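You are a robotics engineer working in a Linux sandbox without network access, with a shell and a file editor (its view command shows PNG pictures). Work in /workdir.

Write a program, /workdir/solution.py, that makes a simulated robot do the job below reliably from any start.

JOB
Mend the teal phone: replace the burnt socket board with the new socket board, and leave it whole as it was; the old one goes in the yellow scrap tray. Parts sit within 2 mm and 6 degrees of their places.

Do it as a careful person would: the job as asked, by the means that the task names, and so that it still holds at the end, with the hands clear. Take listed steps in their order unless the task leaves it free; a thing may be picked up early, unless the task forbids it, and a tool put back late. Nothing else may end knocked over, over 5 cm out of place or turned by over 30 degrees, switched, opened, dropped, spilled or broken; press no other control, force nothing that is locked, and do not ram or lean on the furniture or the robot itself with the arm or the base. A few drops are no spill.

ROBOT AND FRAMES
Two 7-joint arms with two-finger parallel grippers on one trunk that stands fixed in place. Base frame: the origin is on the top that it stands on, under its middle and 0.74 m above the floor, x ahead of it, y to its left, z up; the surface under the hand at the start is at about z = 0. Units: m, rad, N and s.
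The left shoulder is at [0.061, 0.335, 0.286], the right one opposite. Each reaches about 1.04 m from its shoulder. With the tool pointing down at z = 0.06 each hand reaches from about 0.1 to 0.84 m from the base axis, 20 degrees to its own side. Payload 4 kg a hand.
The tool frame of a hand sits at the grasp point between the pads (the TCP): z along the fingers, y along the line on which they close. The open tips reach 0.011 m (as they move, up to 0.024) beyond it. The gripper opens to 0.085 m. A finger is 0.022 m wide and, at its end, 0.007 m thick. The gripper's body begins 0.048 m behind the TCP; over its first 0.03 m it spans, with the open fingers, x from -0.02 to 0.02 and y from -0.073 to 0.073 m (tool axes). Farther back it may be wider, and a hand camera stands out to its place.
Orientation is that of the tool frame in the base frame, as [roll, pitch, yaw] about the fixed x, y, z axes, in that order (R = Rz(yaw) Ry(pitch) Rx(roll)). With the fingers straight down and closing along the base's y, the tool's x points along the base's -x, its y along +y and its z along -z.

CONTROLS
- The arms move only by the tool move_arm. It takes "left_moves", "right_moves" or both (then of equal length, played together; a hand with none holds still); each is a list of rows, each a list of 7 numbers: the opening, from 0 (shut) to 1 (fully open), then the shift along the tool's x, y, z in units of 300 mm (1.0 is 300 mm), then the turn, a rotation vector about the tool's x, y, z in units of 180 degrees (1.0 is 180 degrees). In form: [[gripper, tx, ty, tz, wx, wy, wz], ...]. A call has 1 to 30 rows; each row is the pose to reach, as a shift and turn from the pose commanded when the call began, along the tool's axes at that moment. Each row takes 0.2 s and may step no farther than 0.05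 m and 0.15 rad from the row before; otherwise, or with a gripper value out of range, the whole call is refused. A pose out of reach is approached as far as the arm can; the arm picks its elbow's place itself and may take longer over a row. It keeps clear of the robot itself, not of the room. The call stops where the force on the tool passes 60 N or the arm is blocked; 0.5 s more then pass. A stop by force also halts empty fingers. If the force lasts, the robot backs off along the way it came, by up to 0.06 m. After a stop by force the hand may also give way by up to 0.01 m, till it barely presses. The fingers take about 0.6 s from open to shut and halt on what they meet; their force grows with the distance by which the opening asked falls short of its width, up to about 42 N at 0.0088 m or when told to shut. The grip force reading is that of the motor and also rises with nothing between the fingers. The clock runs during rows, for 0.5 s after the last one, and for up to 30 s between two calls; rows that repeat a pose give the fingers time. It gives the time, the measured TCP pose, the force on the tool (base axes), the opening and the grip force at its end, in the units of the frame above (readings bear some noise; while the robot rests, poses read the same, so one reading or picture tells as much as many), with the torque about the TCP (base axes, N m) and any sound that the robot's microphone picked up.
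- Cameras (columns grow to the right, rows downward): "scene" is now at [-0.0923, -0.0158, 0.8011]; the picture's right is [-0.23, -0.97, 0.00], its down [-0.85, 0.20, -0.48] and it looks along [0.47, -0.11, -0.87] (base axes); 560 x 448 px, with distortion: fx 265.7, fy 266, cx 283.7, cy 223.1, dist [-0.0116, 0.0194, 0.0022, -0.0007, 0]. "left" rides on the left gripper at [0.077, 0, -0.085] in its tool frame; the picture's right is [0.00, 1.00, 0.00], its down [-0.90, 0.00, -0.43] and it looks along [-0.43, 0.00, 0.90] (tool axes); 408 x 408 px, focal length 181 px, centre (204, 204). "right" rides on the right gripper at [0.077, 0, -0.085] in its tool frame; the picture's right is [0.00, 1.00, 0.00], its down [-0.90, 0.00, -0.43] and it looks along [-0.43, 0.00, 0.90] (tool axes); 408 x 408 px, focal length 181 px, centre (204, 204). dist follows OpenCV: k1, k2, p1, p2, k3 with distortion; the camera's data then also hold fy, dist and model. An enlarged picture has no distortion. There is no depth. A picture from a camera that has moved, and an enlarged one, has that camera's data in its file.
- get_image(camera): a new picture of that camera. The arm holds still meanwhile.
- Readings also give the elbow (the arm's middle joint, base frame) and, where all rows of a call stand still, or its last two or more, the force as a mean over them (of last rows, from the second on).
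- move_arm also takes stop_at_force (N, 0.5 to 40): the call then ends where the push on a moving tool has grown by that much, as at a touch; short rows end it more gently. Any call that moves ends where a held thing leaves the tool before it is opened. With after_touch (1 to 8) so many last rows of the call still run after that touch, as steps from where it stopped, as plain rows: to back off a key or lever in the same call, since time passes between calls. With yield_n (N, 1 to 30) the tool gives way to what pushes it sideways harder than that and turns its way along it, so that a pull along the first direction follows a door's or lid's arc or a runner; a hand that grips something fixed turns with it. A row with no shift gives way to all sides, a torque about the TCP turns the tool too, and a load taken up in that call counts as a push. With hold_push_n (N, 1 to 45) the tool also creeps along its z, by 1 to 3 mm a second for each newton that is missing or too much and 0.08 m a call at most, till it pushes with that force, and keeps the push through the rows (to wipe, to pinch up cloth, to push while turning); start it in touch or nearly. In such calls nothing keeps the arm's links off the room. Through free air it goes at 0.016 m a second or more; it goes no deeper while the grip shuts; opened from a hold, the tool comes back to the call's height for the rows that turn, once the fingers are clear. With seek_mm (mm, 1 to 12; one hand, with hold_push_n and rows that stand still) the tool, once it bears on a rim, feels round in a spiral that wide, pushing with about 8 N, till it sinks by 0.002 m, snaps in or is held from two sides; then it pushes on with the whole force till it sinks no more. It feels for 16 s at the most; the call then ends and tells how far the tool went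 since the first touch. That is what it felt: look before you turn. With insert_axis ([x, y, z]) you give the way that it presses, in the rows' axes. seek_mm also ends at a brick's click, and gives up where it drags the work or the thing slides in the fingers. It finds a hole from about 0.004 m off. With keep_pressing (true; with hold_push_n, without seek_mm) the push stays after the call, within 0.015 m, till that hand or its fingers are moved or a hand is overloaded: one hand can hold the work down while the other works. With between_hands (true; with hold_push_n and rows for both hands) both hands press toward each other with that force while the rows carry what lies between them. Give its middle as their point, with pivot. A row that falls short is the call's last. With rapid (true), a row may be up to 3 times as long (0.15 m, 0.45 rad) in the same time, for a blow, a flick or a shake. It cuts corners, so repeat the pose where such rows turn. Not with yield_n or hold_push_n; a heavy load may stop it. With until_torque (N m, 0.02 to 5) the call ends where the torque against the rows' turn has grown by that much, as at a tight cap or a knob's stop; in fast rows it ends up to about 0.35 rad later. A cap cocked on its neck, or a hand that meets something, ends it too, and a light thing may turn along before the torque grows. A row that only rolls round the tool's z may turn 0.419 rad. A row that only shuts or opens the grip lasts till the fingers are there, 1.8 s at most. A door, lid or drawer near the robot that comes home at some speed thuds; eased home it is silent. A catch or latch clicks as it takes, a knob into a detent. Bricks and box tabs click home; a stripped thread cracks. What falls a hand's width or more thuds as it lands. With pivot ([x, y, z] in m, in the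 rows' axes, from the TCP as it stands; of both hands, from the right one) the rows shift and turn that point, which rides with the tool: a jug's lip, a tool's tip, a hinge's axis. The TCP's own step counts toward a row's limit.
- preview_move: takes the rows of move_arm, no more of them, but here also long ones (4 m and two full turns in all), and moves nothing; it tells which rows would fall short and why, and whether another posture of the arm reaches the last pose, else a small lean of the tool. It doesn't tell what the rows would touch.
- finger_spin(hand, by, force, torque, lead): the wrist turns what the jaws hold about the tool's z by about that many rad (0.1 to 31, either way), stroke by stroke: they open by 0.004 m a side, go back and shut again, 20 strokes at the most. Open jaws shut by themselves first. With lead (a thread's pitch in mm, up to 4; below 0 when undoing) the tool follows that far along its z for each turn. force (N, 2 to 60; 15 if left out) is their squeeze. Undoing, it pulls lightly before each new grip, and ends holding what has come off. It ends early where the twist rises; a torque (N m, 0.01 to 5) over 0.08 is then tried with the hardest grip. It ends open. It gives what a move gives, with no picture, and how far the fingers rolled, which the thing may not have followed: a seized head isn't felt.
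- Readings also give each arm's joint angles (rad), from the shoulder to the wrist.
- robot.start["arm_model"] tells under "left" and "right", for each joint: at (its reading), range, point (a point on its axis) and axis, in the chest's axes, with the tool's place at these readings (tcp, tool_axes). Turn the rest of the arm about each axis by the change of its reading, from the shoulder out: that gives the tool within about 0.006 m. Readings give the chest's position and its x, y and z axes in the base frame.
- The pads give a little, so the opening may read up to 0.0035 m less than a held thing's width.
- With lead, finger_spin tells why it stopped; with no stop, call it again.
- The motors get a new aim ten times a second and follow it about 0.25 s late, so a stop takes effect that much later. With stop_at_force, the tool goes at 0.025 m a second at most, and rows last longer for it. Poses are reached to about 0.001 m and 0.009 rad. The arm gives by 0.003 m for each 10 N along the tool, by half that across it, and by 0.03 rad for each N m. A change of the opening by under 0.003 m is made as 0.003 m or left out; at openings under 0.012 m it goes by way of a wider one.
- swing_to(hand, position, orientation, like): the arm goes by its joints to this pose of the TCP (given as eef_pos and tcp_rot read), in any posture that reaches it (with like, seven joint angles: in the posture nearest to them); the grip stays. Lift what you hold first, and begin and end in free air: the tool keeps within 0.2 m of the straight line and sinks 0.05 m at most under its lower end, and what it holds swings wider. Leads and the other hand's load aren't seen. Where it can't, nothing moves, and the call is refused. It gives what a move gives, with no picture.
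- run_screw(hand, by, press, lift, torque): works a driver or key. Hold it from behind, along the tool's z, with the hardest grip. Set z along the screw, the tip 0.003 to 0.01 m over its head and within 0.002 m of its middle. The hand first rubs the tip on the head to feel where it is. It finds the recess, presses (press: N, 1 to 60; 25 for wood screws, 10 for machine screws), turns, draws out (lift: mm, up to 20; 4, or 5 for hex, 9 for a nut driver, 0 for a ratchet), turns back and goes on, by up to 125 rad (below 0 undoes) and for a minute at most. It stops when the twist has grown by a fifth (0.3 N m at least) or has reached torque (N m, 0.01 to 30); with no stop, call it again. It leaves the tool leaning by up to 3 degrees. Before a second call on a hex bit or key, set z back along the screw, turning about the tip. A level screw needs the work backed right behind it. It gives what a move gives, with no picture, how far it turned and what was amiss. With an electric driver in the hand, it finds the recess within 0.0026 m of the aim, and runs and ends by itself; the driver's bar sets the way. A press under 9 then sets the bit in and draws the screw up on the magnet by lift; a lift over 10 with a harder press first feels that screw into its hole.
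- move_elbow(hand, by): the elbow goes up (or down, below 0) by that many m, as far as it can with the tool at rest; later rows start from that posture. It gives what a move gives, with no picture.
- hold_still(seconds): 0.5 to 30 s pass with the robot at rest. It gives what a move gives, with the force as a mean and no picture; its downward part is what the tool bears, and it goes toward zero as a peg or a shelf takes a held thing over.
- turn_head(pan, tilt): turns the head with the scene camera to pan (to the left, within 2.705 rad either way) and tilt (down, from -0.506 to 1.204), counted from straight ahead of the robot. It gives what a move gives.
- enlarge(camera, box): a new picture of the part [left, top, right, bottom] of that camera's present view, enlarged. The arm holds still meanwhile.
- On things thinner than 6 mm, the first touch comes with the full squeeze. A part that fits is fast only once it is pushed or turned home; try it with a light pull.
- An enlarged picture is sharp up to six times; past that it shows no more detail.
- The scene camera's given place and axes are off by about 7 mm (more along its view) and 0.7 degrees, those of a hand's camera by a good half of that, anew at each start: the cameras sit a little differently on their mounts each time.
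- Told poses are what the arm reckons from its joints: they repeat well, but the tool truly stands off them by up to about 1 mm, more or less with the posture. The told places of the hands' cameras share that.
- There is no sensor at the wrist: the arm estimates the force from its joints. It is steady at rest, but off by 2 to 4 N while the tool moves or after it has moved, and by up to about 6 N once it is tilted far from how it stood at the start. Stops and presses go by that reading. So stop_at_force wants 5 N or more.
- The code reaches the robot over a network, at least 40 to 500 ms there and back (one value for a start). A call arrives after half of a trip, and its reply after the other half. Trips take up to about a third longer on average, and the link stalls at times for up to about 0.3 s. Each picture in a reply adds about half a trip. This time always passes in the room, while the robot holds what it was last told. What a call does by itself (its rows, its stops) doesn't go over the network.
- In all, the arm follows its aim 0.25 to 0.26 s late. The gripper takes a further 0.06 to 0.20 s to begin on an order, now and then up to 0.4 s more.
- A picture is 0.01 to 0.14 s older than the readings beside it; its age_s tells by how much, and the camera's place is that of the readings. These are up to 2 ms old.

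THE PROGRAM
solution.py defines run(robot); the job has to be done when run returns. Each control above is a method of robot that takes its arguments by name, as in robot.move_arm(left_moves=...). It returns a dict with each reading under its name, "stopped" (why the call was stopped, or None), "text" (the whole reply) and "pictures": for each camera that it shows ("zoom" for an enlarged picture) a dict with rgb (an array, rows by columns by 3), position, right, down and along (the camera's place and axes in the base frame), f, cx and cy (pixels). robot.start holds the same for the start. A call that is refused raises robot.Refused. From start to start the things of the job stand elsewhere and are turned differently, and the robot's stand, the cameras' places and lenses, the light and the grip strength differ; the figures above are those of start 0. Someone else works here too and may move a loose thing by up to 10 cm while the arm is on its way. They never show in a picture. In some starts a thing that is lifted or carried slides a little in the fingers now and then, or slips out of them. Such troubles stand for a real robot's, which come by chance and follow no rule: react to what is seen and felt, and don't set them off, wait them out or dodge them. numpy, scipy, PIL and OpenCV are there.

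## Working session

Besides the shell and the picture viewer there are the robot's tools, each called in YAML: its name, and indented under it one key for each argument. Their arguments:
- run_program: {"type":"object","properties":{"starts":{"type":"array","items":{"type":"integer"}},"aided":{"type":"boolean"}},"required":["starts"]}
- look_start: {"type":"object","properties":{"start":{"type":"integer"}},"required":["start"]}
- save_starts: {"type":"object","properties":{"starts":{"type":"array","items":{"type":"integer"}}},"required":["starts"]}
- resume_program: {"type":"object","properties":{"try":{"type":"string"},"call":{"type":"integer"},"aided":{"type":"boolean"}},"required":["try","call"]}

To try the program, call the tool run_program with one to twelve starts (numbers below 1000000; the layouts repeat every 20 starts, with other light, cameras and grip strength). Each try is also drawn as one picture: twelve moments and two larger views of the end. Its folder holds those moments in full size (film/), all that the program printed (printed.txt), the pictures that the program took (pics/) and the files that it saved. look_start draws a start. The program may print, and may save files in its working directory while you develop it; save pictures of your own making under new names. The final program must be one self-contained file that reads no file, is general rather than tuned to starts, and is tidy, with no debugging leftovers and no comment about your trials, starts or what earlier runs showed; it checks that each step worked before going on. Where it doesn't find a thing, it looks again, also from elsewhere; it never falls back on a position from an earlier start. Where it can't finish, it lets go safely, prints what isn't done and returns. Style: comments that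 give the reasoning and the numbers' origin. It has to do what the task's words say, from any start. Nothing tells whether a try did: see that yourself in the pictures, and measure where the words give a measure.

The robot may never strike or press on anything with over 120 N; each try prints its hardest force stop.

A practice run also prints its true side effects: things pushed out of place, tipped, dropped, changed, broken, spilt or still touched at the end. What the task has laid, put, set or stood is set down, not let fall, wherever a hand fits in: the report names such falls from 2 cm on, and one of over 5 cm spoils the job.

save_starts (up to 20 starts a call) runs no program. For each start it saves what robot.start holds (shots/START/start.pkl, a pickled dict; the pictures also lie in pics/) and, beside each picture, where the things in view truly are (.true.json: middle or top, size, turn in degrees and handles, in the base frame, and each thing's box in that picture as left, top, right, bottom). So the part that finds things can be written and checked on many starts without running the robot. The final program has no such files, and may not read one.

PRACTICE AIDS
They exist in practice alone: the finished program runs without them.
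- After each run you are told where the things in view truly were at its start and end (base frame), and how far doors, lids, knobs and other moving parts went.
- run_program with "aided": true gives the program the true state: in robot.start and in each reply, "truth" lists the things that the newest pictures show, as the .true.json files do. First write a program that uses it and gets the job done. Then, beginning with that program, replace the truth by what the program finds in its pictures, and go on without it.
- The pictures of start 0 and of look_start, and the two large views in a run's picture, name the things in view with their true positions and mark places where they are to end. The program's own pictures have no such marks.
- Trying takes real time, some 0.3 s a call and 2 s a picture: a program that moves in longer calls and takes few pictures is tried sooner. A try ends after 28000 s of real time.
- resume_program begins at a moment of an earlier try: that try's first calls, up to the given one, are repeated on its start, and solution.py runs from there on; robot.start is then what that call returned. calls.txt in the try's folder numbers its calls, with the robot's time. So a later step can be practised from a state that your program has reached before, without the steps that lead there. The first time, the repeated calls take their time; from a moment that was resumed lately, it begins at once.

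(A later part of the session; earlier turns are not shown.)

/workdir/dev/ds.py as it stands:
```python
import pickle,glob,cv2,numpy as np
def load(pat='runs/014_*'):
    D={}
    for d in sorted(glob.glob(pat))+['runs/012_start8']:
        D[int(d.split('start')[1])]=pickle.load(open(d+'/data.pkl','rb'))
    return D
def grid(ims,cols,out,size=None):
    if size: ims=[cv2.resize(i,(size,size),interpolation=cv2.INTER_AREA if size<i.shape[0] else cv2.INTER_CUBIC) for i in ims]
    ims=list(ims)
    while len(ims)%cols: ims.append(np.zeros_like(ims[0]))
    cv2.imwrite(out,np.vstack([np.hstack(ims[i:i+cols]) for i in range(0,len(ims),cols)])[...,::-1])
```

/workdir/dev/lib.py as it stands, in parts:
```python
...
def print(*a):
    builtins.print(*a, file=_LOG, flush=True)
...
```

View /workdir/pics/m.png

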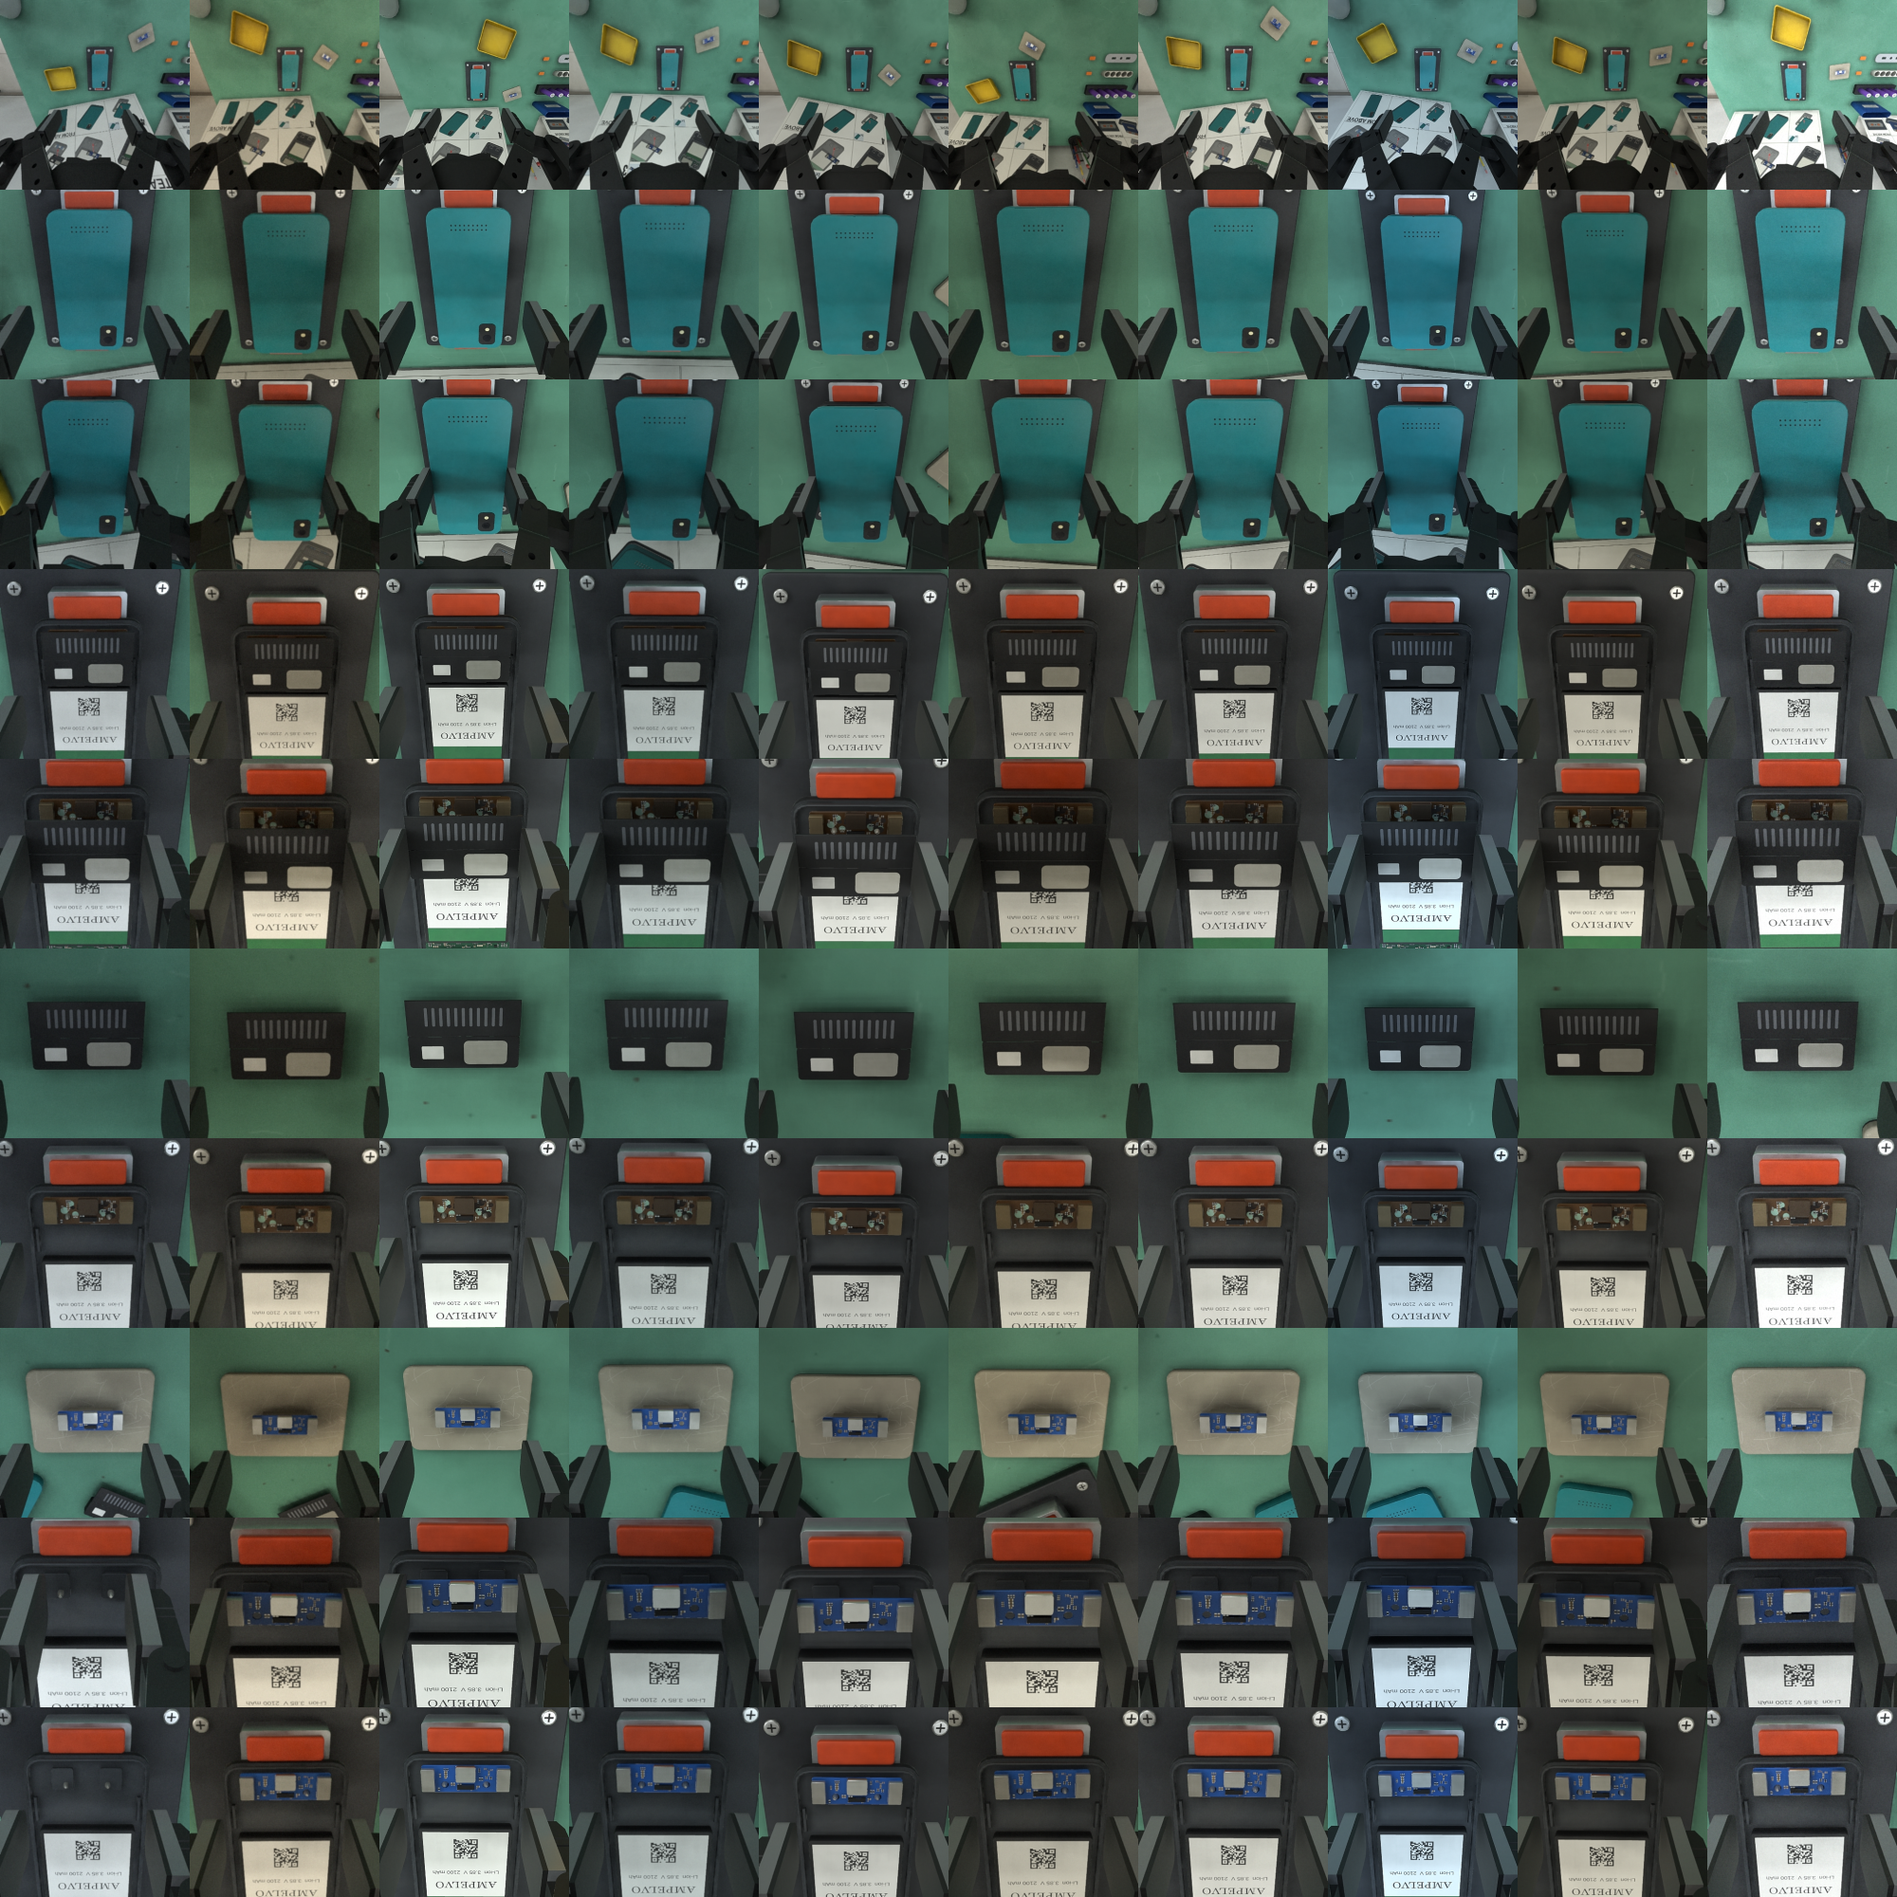

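```bash
cd /workdir; export PYTHONPATH=dev:$PYTHONPATH; cat > dev/v1.py <<'E'
from ds import *
D=load()
for s in D:
    d=D[s][0]; im=d['pic']['rgb'].astype(float)
    out=[]
    for e in D[s]:
        im=e['pic']['rgb'].astype(float)
        m=(im[...,1]>im[...,0]*1.25)&(im[...,1]>im[...,2]*1.05)&(im[...,1]>60)
        if e['tag'] in('over','back_mat','spk_mat','tray','new_far'): out.append(np.percentile(im[m],70,axis=0).round())
    print(s,*out)
p=D[1][3]['pic']; print({k:v for k,v in p.items() if k!='rgb'})
p=D[1][0]['pic']; print({k:v for k,v in p.items() if k!='rgb'})
grid([e['pic']['rgb'] for s in (2,7) for e in D[s] if e['tag']=='fingers' and e['w']<0.06 and e['w']>0.03],2,'pics/m.png',816)
E
python3 dev/v1.py
```

```text
0 [ 77. 121. 107.] [ 76. 121. 107.] [59. 95. 83.] [ 80. 127. 112.] [ 76. 120. 106.]
1 [ 90. 128.  98.] [ 70. 104.  85.] [65. 95. 72.] [ 88. 128.  97.] [ 72. 103.  79.]
10 [ 89. 139. 117.] [ 89. 139. 116.] [ 82. 129. 108.] [ 80. 126. 105.] [ 80. 128. 106.]
16 [ 82. 131. 112.] [ 65. 105.  91.] [ 73. 117. 100.] [ 88. 140. 120.] [ 75. 119. 103.]
19 [ 78. 119.  99.] [ 73. 111.  93.] [ 69. 106.  87.] [ 73. 112.  93.] [ 66. 103.  85.]
2 [ 81. 118.  93.] [ 70. 106.  84.] [ 76. 111.  87.] [ 89. 130. 103.] [ 82. 120.  94.]
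4 [ 91. 138. 113.] [ 73. 112.  91.] [ 81. 124. 101.] [ 96. 143. 119.] [ 88. 133. 109.]
7 [ 78. 132. 122.] [ 67. 115. 107.] [ 74. 125. 116.] [ 83. 142. 132.] [ 79. 132. 123.]
9 [ 77. 113.  89.] [ 69. 103.  81.] [65. 98. 77.] [ 75. 111.  88.] [ 73. 107.  85.]
8 [122. 185. 161.] [104. 160. 138.] [ 88. 135. 116.] [113. 172. 148.] [ 94. 148. 127.]
{'position': array([ 0.2036, -0.1508,  0.135 ]), 'right': array([-0.0023,  1.    ,  0.0021]), 'down': array([0.9033, 0.0012, 0.4289]), 'along': array([ 0.4289,  0.0029, -0.9033]), 'f': 435.0, 'cx': 204.0, 'cy': 86.4, 'age_s': 0.04}
{'position': array([ 0.2136, -0.0603,  0.3551]), 'right': array([-0.0024,  1.    ,  0.0015]), 'down': array([0.9029, 0.0015, 0.4298]), 'along': array([ 0.4298,  0.0023, -0.9029]), 'f': 181.2, 'cx': 204.0, 'cy': 204.0, 'age_s': 0.02}
```

View /workdir/pics/m.png

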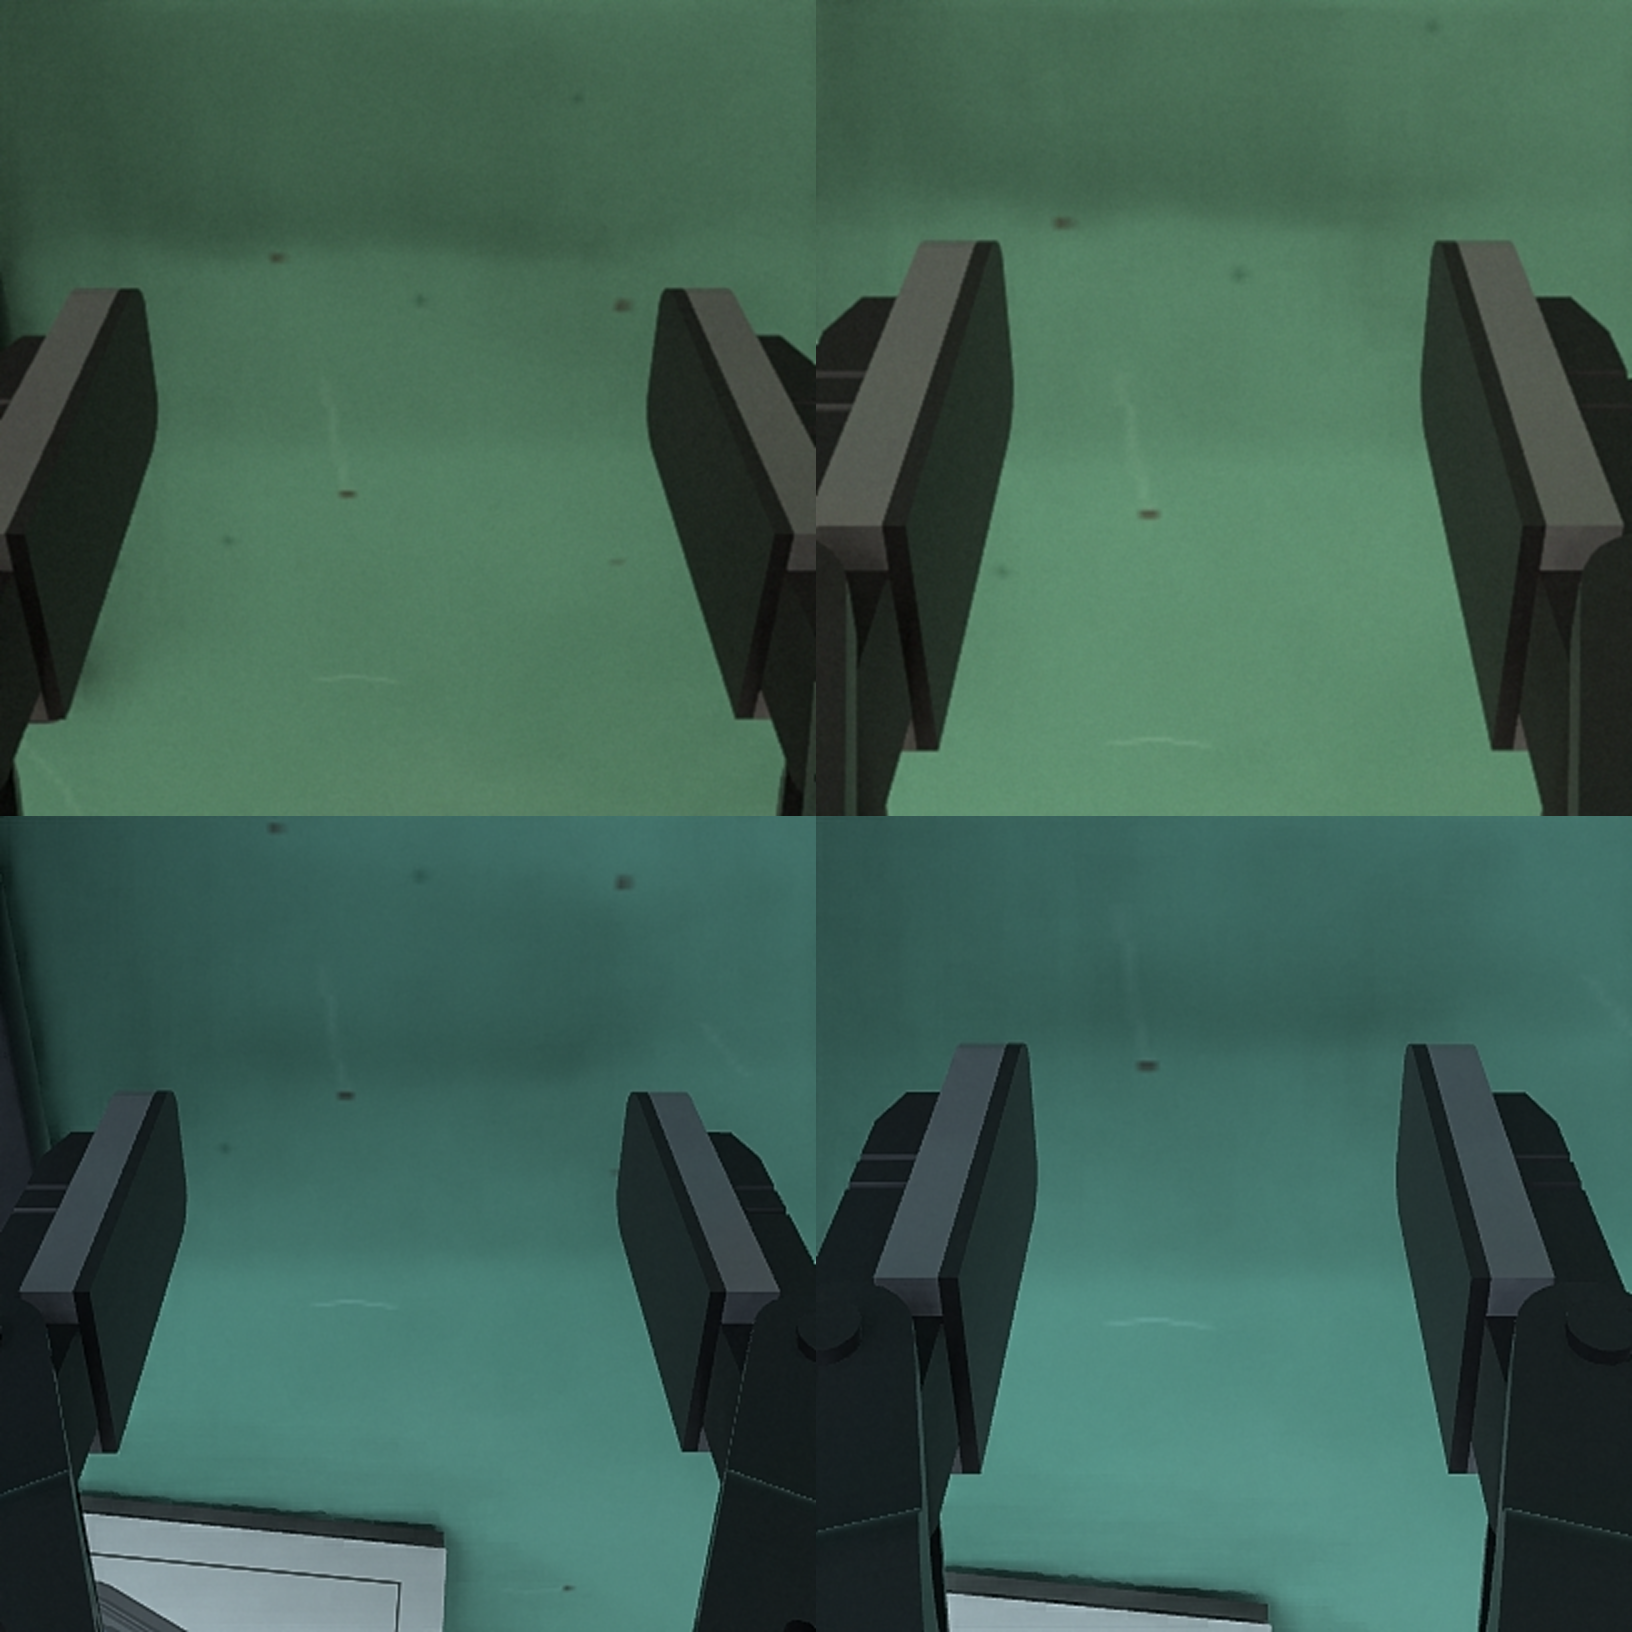

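```bash
cd /workdir; export PYTHONPATH=dev:$PYTHONPATH; cat > dev/core.py <<'E'
import cv2
import numpy as np
from scipy.spatial.transform import Rotation

MM = 0.001
DEG = np.pi / 180


def pose(position=(0, 0, 0), turn=(0, 0, 0)):
    """4 x 4 pose from a position and a rotation vector."""
    T = np.eye(4)
    T[:3, :3] = Rotation.from_rotvec(turn).as_matrix()
    T[:3, 3] = position
    return T


def flat(x, y, z, yaw=0.0):
    return pose((x, y, z), (0, 0, yaw))


def inverse(T):
    return np.linalg.inv(T)


def carry(T, points):
    return np.asarray(points, float) @ T[:3, :3].T + T[:3, 3]


def yaw_of(T):
    return np.arctan2(T[1, 0], T[0, 0])


def tilt_of(T):
    return np.arccos(np.clip(abs(T[2, 2]), 0, 1))


def turn_of(T):
    return Rotation.from_matrix(T[:3, :3]).as_rotvec()


def wrap(angle):
    return (angle + np.pi) % (2 * np.pi) - np.pi


class Shape:
    """Edge samples of a rigid thing, in its own frame.

    Each sample has a point, the way along the edge, the way out of the
    surface that it bounds, the height of the wall under it, and colour
    weights under which the inside is about 1 brighter than the outside.
    """

    def __init__(self, rows):
        self.rows = np.asarray(rows, float)
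        self.point, self.along, self.out, self.colour = (
            self.rows[:, i:i + 3] for i in (0, 3, 6, 9))
        self.wall = self.rows[:, 12]

    def __add__(self, other):
        return Shape(np.vstack([self.rows, other.rows]))

    def moved(self, T):
        R = T[:3, :3].T
        return Shape(np.c_[carry(T, self.point), self.along @ R, self.out @ R,
                           self.colour, self.wall])


def line(a, b, out, colour, wall=0.0, step=1.0):
    """A straight edge from a to b; lengths in mm."""
    a, b = np.array(a, float), np.array(b, float)
    length = np.linalg.norm(b - a)
    n = max(1, round(length / step))
    return Shape([[*(a + (b - a) * (k + 0.5) / n) * MM, *(b - a) / length, *out,
                   *colour, wall * MM] for k in range(n)])


def rectangle(x, y, z, colour, corner=1.0, wall=0.0, step=1.0, sides="nfrl"):
    """The near, far, right and left sides of a level rectangle; in mm."""
    (x0, x1), (y0, y1), c = x, y, corner
    edges = {"n": ((x0, y0 + c, z), (x0, y1 - c, z), (-1, 0, 0)),
             "f": ((x1, y0 + c, z), (x1, y1 - c, z), (1, 0, 0)),
             "r": ((x0 + c, y0, z), (x1 - c, y0, z), (0, -1, 0)),
             "l": ((x0 + c, y1, z), (x1 - c, y1, z), (0, 1, 0))}
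    return Shape(np.vstack([line(*edges[s], colour, wall, step).rows for s in sides]))


def disc(x, y, z, radius, colour, n=12):
    angles = np.arange(n) * 2 * np.pi / n
    return Shape([[(x + radius * c) * MM, (y + radius * s) * MM, z * MM,
                   -s, c, 0, c, s, 0, *colour, 0]
                  for c, s in zip(np.cos(angles), np.sin(angles))])


def told_camera(picture):
    T = np.eye(4)
    T[:3] = np.c_[picture["right"], picture["down"], picture["along"], picture["position"]]
    return T


class View:
    """A colour-balanced picture with the pose of the camera that took it."""

    def __init__(self, picture, camera, gain):
        self.rgb = cv2.GaussianBlur(picture["rgb"].astype(np.float32) * np.float32(gain), (0, 0), 0.7)
        self.camera = camera
        self.f = picture["f"]
        # OpenCV counts from the middle of the first pixel, the camera from its corner.
        self.centre = np.array([picture["cx"], picture["cy"]]) - 0.5
        self.open = np.ones(self.rgb.shape[:2], np.float32)

    def project(self, points):
        local = carry(inverse(self.camera), points)
        return self.centre + self.f * local[..., :2] / np.maximum(local[..., 2:], 0.01)

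    def hide(self, corners):
        hull = cv2.convexHull(np.round(self.project(corners)).astype(np.int32))
        cv2.fillConvexPoly(self.open, hull, 0.0)

    def sample(self, image, pixels):
        return cv2.remap(image, pixels.astype(np.float32), None, cv2.INTER_LINEAR)

    def outline(self, shape, T):
        """The shape's points as seen: a wall that faces the camera shows its foot."""
        eye = carry(inverse(T), self.camera[:3, 3])
        points = shape.point.copy()
        points[:, 2] -= shape.wall * (((eye - points) * shape.out).sum(1) > 0)
        return points

    def edges(self, shape, T, reach):
        """Looks across each edge sample, reach metres to either side.

        Gives the points, their pixels, the outward normals in the picture, the
        offset in pixels of the best colour step, its height (NaN where it's
        out of sight) and the pixels to a metre.
        """
        points = self.outline(shape, T)
        world, R = carry(T, points), T[:3, :3].T
        pixels = self.project(world)
        along = self.project(world + shape.along @ R * MM) - pixels
        normal = along[:, ::-1] * [1, -1] / np.linalg.norm(along, axis=1, keepdims=True)
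        out = self.project(world + shape.out @ R * MM) - pixels
        normal *= np.sign((normal * out).sum(1, keepdims=True))
        scale = self.f / np.maximum(carry(inverse(self.camera), world)[:, 2].mean(), 0.01)
        n = int(np.ceil(reach * scale)) + 1
        offsets = np.arange(-n - 2, n + 3)
        across = pixels[:, None] + offsets[None, :, None] * normal[:, None]
        level = (self.sample(self.rgb, across) * shape.colour[:, None]).sum(2)
        slope = level[:, 1:-3] - level[:, 3:-1]
        step = level[:, :-4] - level[:, 4:]
        peak = (slope[:, 1:-1] >= slope[:, :-2]) & (slope[:, 1:-1] >= slope[:, 2:])
        merit = np.minimum(step[:, 1:-1], 1.0) * peak * (1 - 0.5 * (offsets[3:-3] / n) ** 2)
        row, best = np.arange(len(points)), merit.argmax(1) + 1
        a, b, c = (slope[row, best + k] for k in (-1, 0, 1))
        offset = best - n + np.clip(0.5 * (c - a) / np.maximum(2 * b - a - c, 1e-6), -0.5, 0.5)
        height = np.where(merit.max(1) > 0, step[row, best], 0.0)
        seen = self.sample(self.open, pixels[:, None] + [[[-3], [3]]] * normal[:, None]).min(1)
        return points, pixels, normal, offset, np.where(seen > 0.99, height, np.nan), scale


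def fit(pairs, start, spread, reaches):
    """The pose near start that lays the shapes on the edges in their views.

    pairs holds (view, shape); spread tells how far the pose may be off in each
    of its six freedoms. Gives the pose and the share of the visible edge
    samples that then lie on an edge.
    """
    x = np.zeros(6)
    for reach in reaches:
        T = start @ pose(x[:3], x[3:])
        slopes, gaps, heights = [], [], []
        for view, shape in pairs:
            points, pixels, normal, offset, height, scale = view.edges(shape, T, reach)
            nudged = [start @ pose(d[:3], d[3:]) for d in x + np.eye(6) * 1e-5]
            slopes.append(np.stack([((view.project(carry(N, points)) - pixels) * normal).sum(1)
                                    for N in nudged], 1) / (1e-5 * scale))
            gaps.append(offset / scale)
            heights.append(height)
        J, gap, height = np.vstack(slopes), np.concatenate(gaps), np.concatenate(heights)
        strength = np.clip(np.nan_to_num(height) * 2 - 0.3, 0, 1)
        prior, move = np.diag(1 / np.square(spread)), np.zeros(6)
        for cut in np.maximum(np.array([2, 1, 0.7, 0.5, 0.5]) * reach, 0.4 * MM):
            # Tukey weights. Neighbouring samples err alike, hence the wide 0.4 mm.
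            weight = strength * np.clip(1 - ((gap - J @ move) / cut) ** 2, 0, 1) ** 2 / (0.4 * MM) ** 2
            move = np.linalg.solve(J.T * weight @ J + prior, J.T * weight @ gap - prior @ x)
        x += move
    on_edge = (abs(gap - J @ move) < max(0.35 * MM, 0.8 / scale)) & (strength > 0.2)
    fit.last = (gap - J @ move, height)
    return start @ pose(x[:3], x[3:]), on_edge.sum() / max(np.isfinite(height).sum(), 0.3 * len(gap))
E
cat > dev/dbg.py <<'E'
from core import *
from ds import *
np.set_printoptions(precision=2, suppress=True, linewidth=200)
MAT=np.array([80,125,105.])
def mat_gain(D):
    im=D[0]['pic']['rgb'].astype(float)
    m=(im[...,1]>im[...,0]*1.25)&(im[...,1]>im[...,2]*1.03)&(im[...,1]>50)
    return MAT/np.median(im[m],axis=0)
def tool(e):
    T=np.eye(4); T[:3,:3]=e['R']; T[:3,3]=e['p']; return T
def draw(view,shape,T,k=2,reach=0.6*MM):
    im=cv2.resize(np.clip(view.rgb*(0.6+0.4*view.open[...,None])*1.2,0,255).astype(np.uint8),None,fx=k,fy=k,interpolation=cv2.INTER_CUBIC)
    pts,px,n,off,h,sc=view.edges(shape,T,reach)
    for p,o,hh in zip(px,off,h):
        c=(0,0,255) if np.isnan(hh) else (0,255,0) if abs(o)/sc<0.35*MM and hh>0.25 else (255,0,0)
        q=(p+0.5)*k-0.5
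        if abs(q).max()<5000: cv2.circle(im,tuple(int(v) for v in np.round(q*8)),8,c,-1,cv2.LINE_AA,3)
    return im
def six(T): return np.r_[T[:3,3]/MM,turn_of(T)/DEG]
E
cat > dev/v2.py <<'E'
from dbg import *
def ext(w): return 10.7+np.sqrt(57.5**2-(w/2-5.5)**2)-44
DARK=np.array([0.7,-1,0])/35
def pads(w,q):
    y=w/2+q[0]; z=ext(w); S=[]
    for s in (1,-1):
        S+=[line((11,s*(y+1),z-q[1]),(11,s*(y+6),z-q[1]),(0,0,1),DARK,step=0.4),
            line((6,s*y,z),(-6,s*y,z),(0,0,1),DARK),
            line((-11,s*y,z-6),(-11,s*y,z-36),(-1,0,0),DARK,step=1.5),
            line((-11,s*(y+0.5),z-q[2]),(-11,s*(y+3),z-q[2]),(-1,0,0),DARK,step=0.25),
            line((11,s*(y+q[3]),z-3),(11,s*(y+q[3]),z-7),(0,s,0),DARK,step=0.5)]
    return sum(S[1:],S[0]),np.concatenate([[i%5]*len(s.rows) for i,s in enumerate(S)])
if __name__=='__main__':
    D=load(); ims=[]
    q=[0,1.5,37.5,7]
    for s in D:
        g=mat_gain(D[s]); pairs=[]; ids=[]
        for e in D[s]:
            if e['tag']=='fingers':
                sh,i=pads(e['w']*1000,q); ids.append(i+10*len(ids))
                pairs.append((View(e['pic'],np.eye(4),g),sh.moved(inverse(told_camera(e['pic']))@tool(e))))
        T,ql=fit(pairs,np.eye(4),[4*MM]*3+[0.4*DEG]*3,np.array([10,8,5,3,1.5,0.8,0.6])*MM)
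        r,h=fit.last; ids=np.concatenate(ids)
        print(s,six(T),round(ql,2),np.array([np.median(r[(ids%10==k)&(h>0.3)])/MM for k in range(5)]),np.array([np.median(r[(ids==10*k+1)&(h>0.3)])/MM for k in range(4)]),np.array([np.median(r[(ids==10*k)&(h>0.3)])/MM for k in range(4)]))
        if s in (2,): ims+=[draw(v,sh,T) for v,sh in pairs]
    grid(ims,2,'pics/m.png')
E
python3 dev/v2.py
```

```text
0 [-4.02 -1.17 -1.15 -0.49  0.02  0.01] 0.68 [-0.97 -0.04 -0.05 -0.02 -0.37] [-0.03 -0.02 -0.06 -0.03] [-0.95 -0.93 -0.97 -1.01]
1 [-0.09  1.93 -2.97 -0.11  0.1  -0.09] 0.64 [-1.32 -0.12 -0.08 -0.01 -0.48] [ 0.1  -0.13 -0.15 -0.13] [-1.24 -1.32 -1.36 -1.32]
10 [-1.4  -3.74  0.86 -1.05 -0.69  0.63] 0.75 [-0.27 -0.01 -0.07 -0.13 -0.  ] [-0.05 -0.01  0.    0.  ] [-0.13 -0.47 -0.44 -0.4 ]
16 [ 0.76 -1.54 -7.53 -0.34 -0.07  0.21] 0.67 [-1.11 -0.02  0.02 -0.01 -0.47] [-0.09 -0.14  0.08  0.03] [-1.1    nan -1.13 -1.1 ]
19 [ 0.4   2.42 -3.96 -0.28 -0.12 -0.03] 0.66 [-1.22 -0.07 -0.05 -0.02 -0.43] [ 0.03 -0.09 -0.11 -0.11] [  nan   nan -1.22   nan]
2 [ -1.3   -1.55 -10.22  -0.83   0.34  -0.57] 0.67 [-0.49 -0.03 -0.08 -0.08 -0.14] [-0.04 -0.09  0.01  0.03] [-0.28 -0.38 -0.64 -0.71]
4 [-0.59 -0.86 -5.32 -1.01  0.51 -0.58] 0.75 [-0.38 -0.04 -0.09 -0.11 -0.07] [-0.03 -0.08 -0.06  0.07] [-0.24 -0.36 -0.51 -0.49]
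7 [-1.5   0.76  4.76 -0.03 -0.25 -0.03] 0.65 [-1.14 -0.05 -0.01 -0.   -0.52] [-0.02 -0.03 -0.04 -0.07] [-1.14   nan   nan   nan]
9 [-5.86 -0.13 -1.22 -0.52 -0.2   0.26] 0.72 [-0.94 -0.02 -0.05 -0.03 -0.31] [ 0.04 -0.12 -0.02  0.08] [-0.68 -0.96 -0.96 -0.97]
8 [-1.26 -1.49 -7.   -0.87 -0.17 -0.24] 0.79 [-0.06  0.12 -0.2  -0.39 -0.06] [ 0.42  0.13  0.11 -0.1 ] [-0.11 -0.1  -0.05  0.01]
numpy/_core/fromnumeric.py:3860: RuntimeWarning: Mean of empty slice.
  return _methods._mean(a, axis=axis, dtype=dtype,
numpy/_core/_methods.py:144: RuntimeWarning: invalid value encountered in scalar divide
  ret = ret.dtype.type(ret / rcount)
```

View /workdir/pics/m.png

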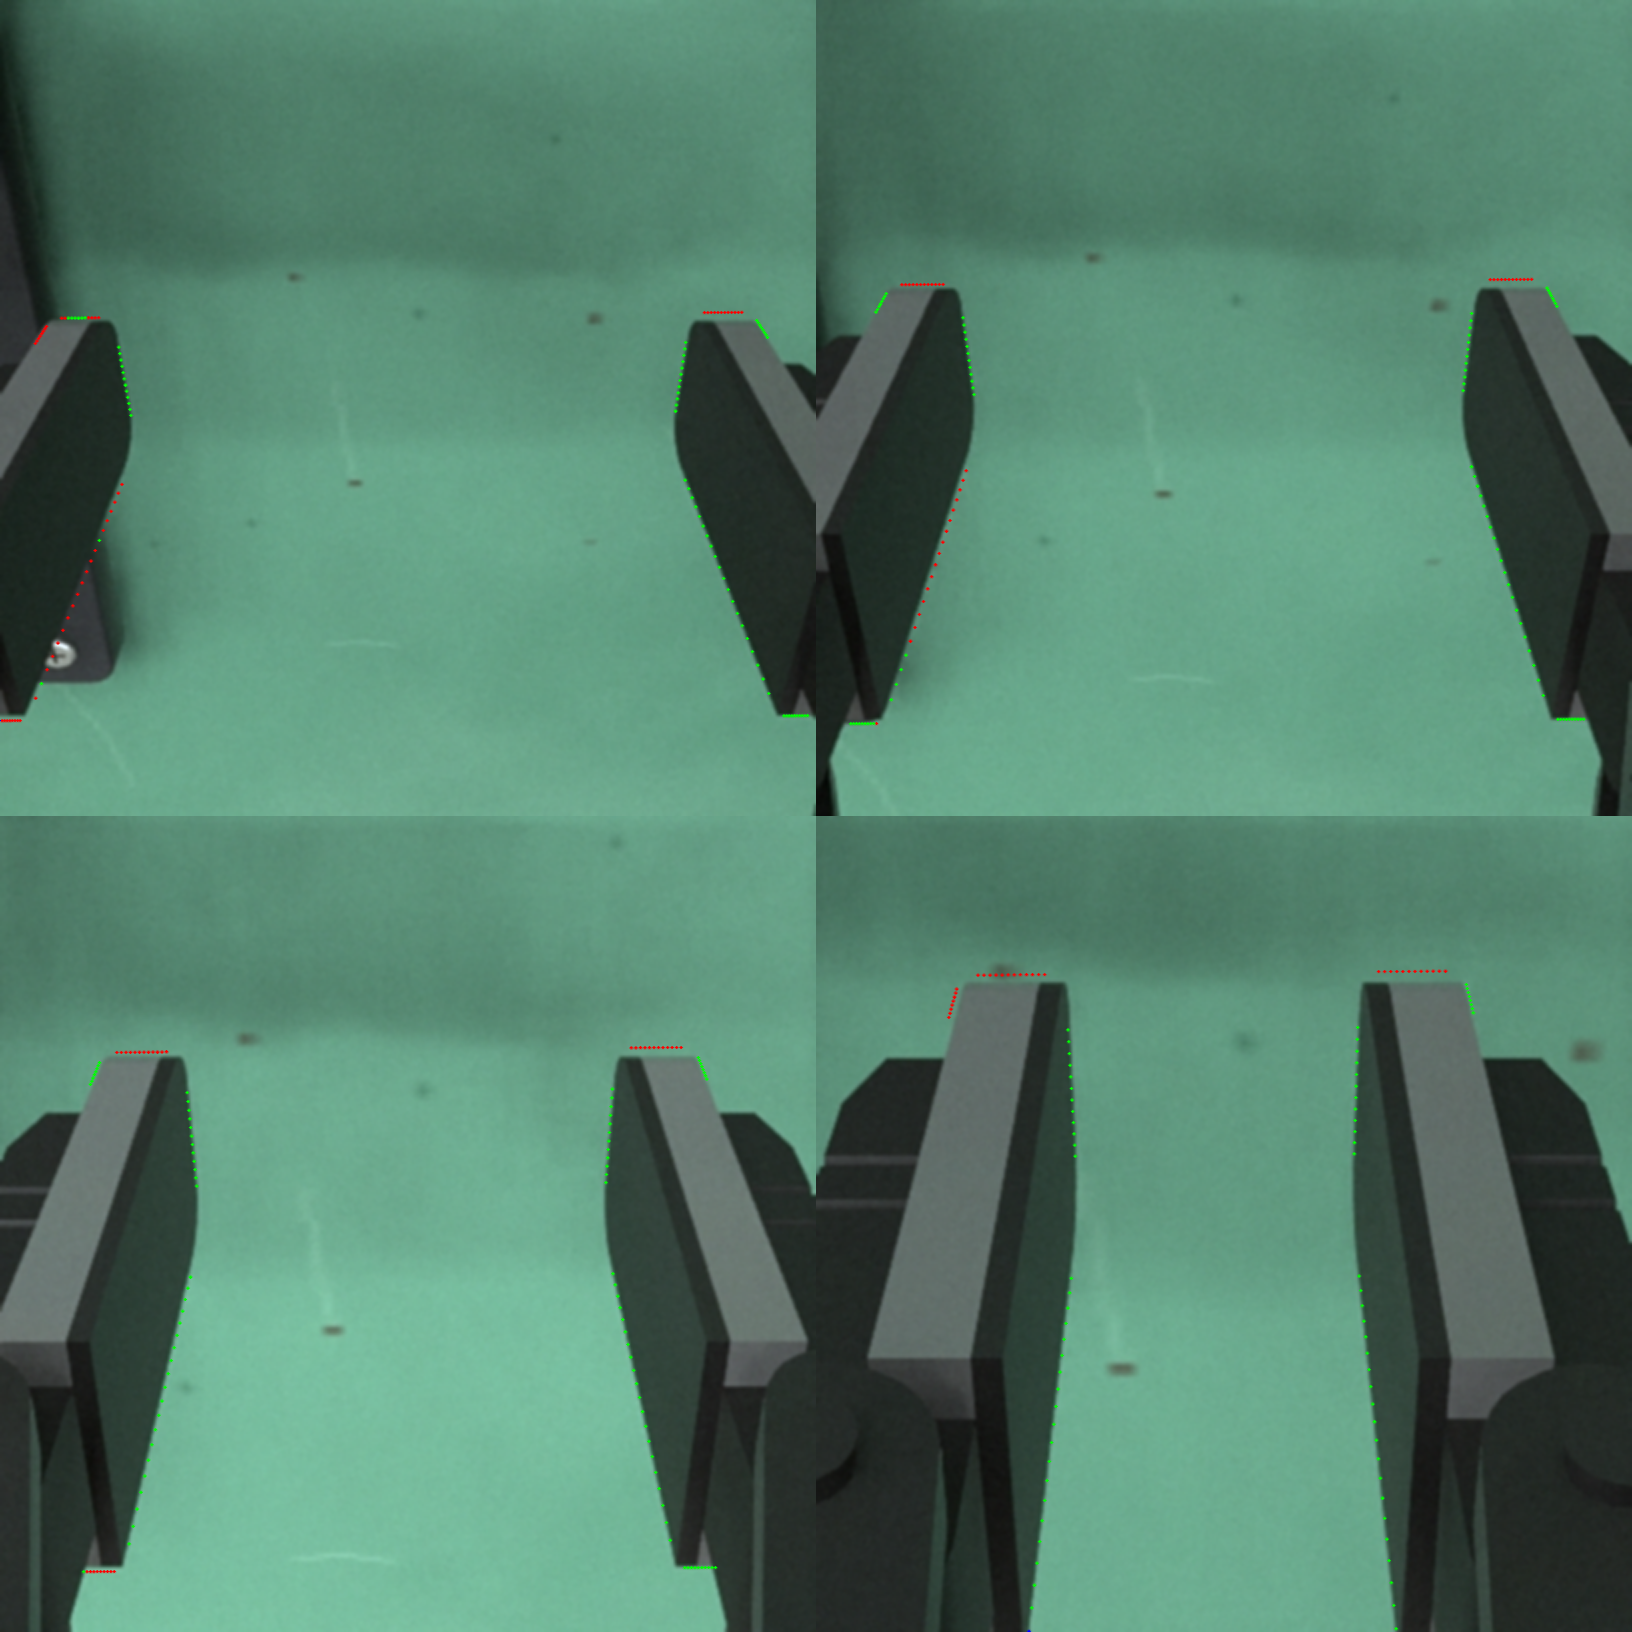

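```bash
cd /workdir; export PYTHONPATH=dev:$PYTHONPATH; cat > dev/v2.py <<'E'
from dbg import *
import sys,warnings; warnings.simplefilter('ignore')
def ext(w): return 10.7+np.sqrt(57.5**2-(w/2-5.5)**2)-44
DARK=np.array([0.7,-1,0])/35
def pads(w,q=(0,2.4,37.5,6.6)):
    y=w/2+q[0]; z=ext(w); S=[]
    for s in (1,-1):
        S+=[line((10.3,s*(y+1),z-q[1]),(10.3,s*(y+6),z-q[1]),(0,0,1),DARK,step=0.4),
            line((6,s*y,z),(-6,s*y,z),(0,0,1),DARK),
            line((-11,s*y,z-6),(-11,s*y,z-36),(-1,0,0),DARK,step=1.5),
            line((-11,s*(y+0.5),z-q[2]),(-11,s*(y+3),z-q[2]),(-1,0,0),DARK,step=0.25),
            line((11,s*(y+q[3]),z-5),(11,s*(y+q[3]),z-8),(0,s,0),DARK,step=0.5)]
    return sum(S[1:],S[0]),np.concatenate([[i%5]*len(s.rows) for i,s in enumerate(S)])
def calib(Ds,q=(0,2.4,37.5,6.6),verbose=False):
    g=mat_gain(Ds); pairs=[]; ids=[]
    for e in Ds:
        if e['tag']=='fingers':
            sh,i=pads(e['w']*1000,q); ids.append(i+10*len(ids))
            pairs.append((View(e['pic'],np.eye(4),g),sh.moved(inverse(told_camera(e['pic']))@tool(e))))
    T,ql=fit(pairs,np.eye(4),[4*MM]*3+[0.4*DEG]*3,np.array([10,8,5,3,1.5,0.8,0.6])*MM)
    r,h=fit.last; ids=np.concatenate(ids)
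    row=np.r_[six(T),ql,[np.median(r[(ids%10==k)&(h>0.3)])/MM for k in range(5)],[np.median(r[(ids==10*k+1)&(h>0.3)])/MM for k in range(4)],[np.median(r[(ids==10*k)&(h>0.3)])/MM for k in range(4)]]
    return g,T,row,pairs
if __name__=='__main__':
    D=load()
    for q in ([0,2.4,37.5,6.6],[0.1,2.4,37.5,6.5],[0,2.4,37.,6.6]):
        rows=[]
        for s in D:
            g,T,row,pairs=calib(D[s],q); rows.append(row)
        print(q); print(np.array(rows)); print(np.nanmean(rows,0)); print(np.nanstd(rows,0))
E
python3 dev/v2.py
```

```text
[0, 2.4, 37.5, 6.6]
[[ -4.31  -1.14  -1.25  -0.46   0.13  -0.07   0.94  -0.03  -0.02  -0.03  -0.03  -0.02  -0.02  -0.01  -0.04  -0.03   0.     0.    -0.01  -0.04]
 [ -0.11   0.94  -2.51  -0.72   0.11  -0.07   0.96  -0.05  -0.13  -0.13  -0.07   0.03   0.09  -0.13  -0.16  -0.14  -0.04  -0.08  -0.07  -0.03]
 [ -3.06  -2.62  -0.09  -0.2   -0.1   -0.06   0.95  -0.     0.01   0.01   0.02  -0.01  -0.02   0.02   0.03   0.01   0.01   0.03  -0.01  -0.02]
 [  1.01  -2.06  -7.31  -0.64  -0.16   0.28   0.98  -0.03  -0.01   0.01  -0.04  -0.03  -0.09  -0.16   0.08   0.03  -0.07  -0.08  -0.01  -0.01]
 [  0.5    1.66  -3.61  -0.73  -0.16  -0.     0.97  -0.08  -0.09  -0.08  -0.08   0.05   0.03  -0.09  -0.12  -0.12  -0.19  -0.03  -0.01  -0.08]
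 [ -0.2   -1.14 -10.8   -0.41  -0.02  -0.04   0.95  -0.01   0.01   0.01   0.01  -0.04  -0.01  -0.06   0.02   0.03   0.01  -0.01   0.    -0.03]
 [  1.04   0.35  -6.26  -0.15  -0.08   0.04   0.95  -0.01  -0.01  -0.02  -0.01  -0.01   0.01  -0.03  -0.03   0.08   0.03  -0.02   0.    -0.02]
 [ -1.11  -0.64   5.39  -0.84  -0.4    0.09   0.95  -0.08  -0.06  -0.05  -0.06   0.03  -0.02  -0.06  -0.06  -0.07  -0.1   -0.1   -0.09  -0.06]
 [ -5.63  -0.08  -1.5   -0.43  -0.28   0.35   0.95  -0.04   0.01   0.01  -0.03  -0.01   0.09  -0.08   0.     0.09   0.27  -0.06  -0.04  -0.05]
 [ -1.35  -1.01  -6.82  -0.17  -0.12  -0.23   0.93  -0.02  -0.08  -0.06  -0.01   0.03   0.11  -0.1   -0.05  -0.18  -0.01  -0.05  -0.03   0.01]]
[-1.32 -0.57 -3.48 -0.48 -0.11  0.03  0.95 -0.04 -0.04 -0.03 -0.03  0.    0.02 -0.07 -0.03 -0.03 -0.01 -0.04 -0.03 -0.03]
[2.18 1.25 4.33 0.24 0.15 0.16 0.01 0.03 0.05 0.05 0.03 0.03 0.06 0.05 0.07 0.09 0.11 0.04 0.03 0.03]
[0.1, 2.4, 37.5, 6.5]
[[ -4.4   -0.43  -1.14  -0.15   0.16  -0.09   0.94  -0.01   0.01   0.    -0.02   0.05  -0.     0.02   0.     0.04   0.03   0.02  -0.    -0.03]
 [ -0.17   1.6   -2.42  -0.42   0.14  -0.08   0.96  -0.04  -0.07  -0.07  -0.05   0.08   0.11  -0.09  -0.1   -0.07  -0.02  -0.06  -0.06  -0.03]
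 [ -3.09  -1.9    0.01   0.12  -0.1   -0.06   0.94   0.01   0.07   0.05   0.03   0.03  -0.     0.05   0.08   0.08   0.05   0.04  -0.    -0.01]
 [  0.99  -1.43  -7.25  -0.36  -0.15   0.29   0.97  -0.02   0.04   0.04  -0.02   0.01  -0.05  -0.11   0.15   0.11  -0.03  -0.06   0.01  -0.01]
 [  0.47   2.45  -3.53  -0.39  -0.14  -0.     0.98  -0.06  -0.04  -0.03  -0.05   0.11   0.05  -0.05  -0.06  -0.04  -0.15   0.     0.01  -0.07]
 [ -0.25  -0.45 -10.73  -0.11   0.01  -0.04   0.95   0.01   0.04   0.07   0.04   0.01   0.01  -0.03   0.08   0.12   0.04   0.01   0.01  -0.02]
 [  1.01   1.    -6.16   0.14  -0.06   0.04   0.95   0.01   0.02   0.01   0.03   0.05   0.03   0.     0.02   0.15   0.05   0.01   0.01  -0.01]
 [ -1.15   0.08   5.51  -0.53  -0.38   0.08   0.95  -0.06  -0.01   0.    -0.04   0.08   0.    -0.02  -0.     0.    -0.07  -0.07  -0.08  -0.05]
 [ -5.75   0.57  -1.39  -0.15  -0.23   0.34   0.93  -0.01   0.05   0.02  -0.     0.05   0.11  -0.04   0.05   0.16   0.31  -0.03  -0.02  -0.03]
 [ -1.24  -0.36  -6.75   0.11  -0.17  -0.21   0.93  -0.    -0.02  -0.02   0.02   0.09   0.15  -0.06   0.01  -0.11   0.02  -0.04  -0.02   0.01]]
[-1.36  0.11 -3.38 -0.17 -0.09  0.03  0.95 -0.02  0.01  0.01 -0.01  0.06  0.04 -0.03  0.02  0.04  0.02 -0.02 -0.01 -0.03]
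[2.21 1.26 4.34 0.23 0.16 0.16 0.02 0.03 0.04 0.04 0.03 0.03 0.06 0.05 0.07 0.09 0.11 0.04 0.03 0.02]
[0, 2.4, 37.0, 6.6]
[[ -4.54   0.15  -1.98   0.14   0.22  -0.13   0.95   0.05   0.07  -0.02   0.03  -0.09   0.11   0.09   0.01   0.     0.13   0.1    0.05   0.01]
 [ -0.07   2.01  -3.29  -0.2    0.09  -0.06   0.96  -0.    -0.04  -0.1    0.03  -0.05   0.25  -0.01  -0.07  -0.1    0.06  -0.    -0.03  -0.01]
 [ -3.15  -1.38  -0.8    0.38  -0.06  -0.07   0.95   0.05   0.1    0.01   0.12  -0.08   0.1    0.13   0.1    0.04   0.15   0.11   0.04   0.01]
 [  1.1   -0.8   -8.08  -0.05  -0.2    0.31   0.97   0.04   0.06  -0.01   0.04  -0.12   0.05  -0.02   0.17   0.07   0.07   0.02   0.06   0.03]
 [  0.38   2.93  -4.42  -0.13  -0.1   -0.02   0.96  -0.03   0.    -0.06   0.02  -0.02   0.17   0.03  -0.02  -0.07  -0.04   0.06   0.05  -0.04]
 [ -0.34  -0.02 -11.48   0.11   0.04  -0.05   0.94   0.06   0.09   0.02   0.17  -0.11   0.12   0.03   0.1    0.07   0.15   0.09   0.06   0.02]
 [  0.79   1.32  -6.84   0.3    0.04   0.03   0.92   0.05   0.07  -0.01   0.17  -0.07   0.13   0.05   0.02   0.11   0.16   0.06   0.06   0.03]
 [ -1.24   0.66   4.63  -0.24  -0.35   0.05   0.95  -0.     0.02  -0.05   0.02  -0.04   0.1    0.04   0.01  -0.04   0.03  -0.01  -0.02  -0.01]
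 [ -5.83   1.13  -2.24   0.12  -0.18   0.34   0.9    0.06   0.1    0.01   0.05  -0.08   0.23   0.03   0.08   0.13   0.43   0.06   0.05   0.03]
 [ -1.27   0.14  -7.63   0.37  -0.15  -0.21   0.93   0.04   0.04  -0.03   0.07  -0.08   0.28   0.03   0.04  -0.14   0.12   0.02   0.02   0.04]]
[-1.42  0.62 -4.21  0.08 -0.06  0.02  0.94  0.03  0.05 -0.02  0.07 -0.07  0.15  0.04  0.04  0.01  0.12  0.05  0.03  0.01]
[2.23 1.22 4.31 0.22 0.16 0.17 0.02 0.03 0.04 0.04 0.06 0.03 0.07 0.04 0.07 0.09 0.12 0.04 0.03 0.02]
```

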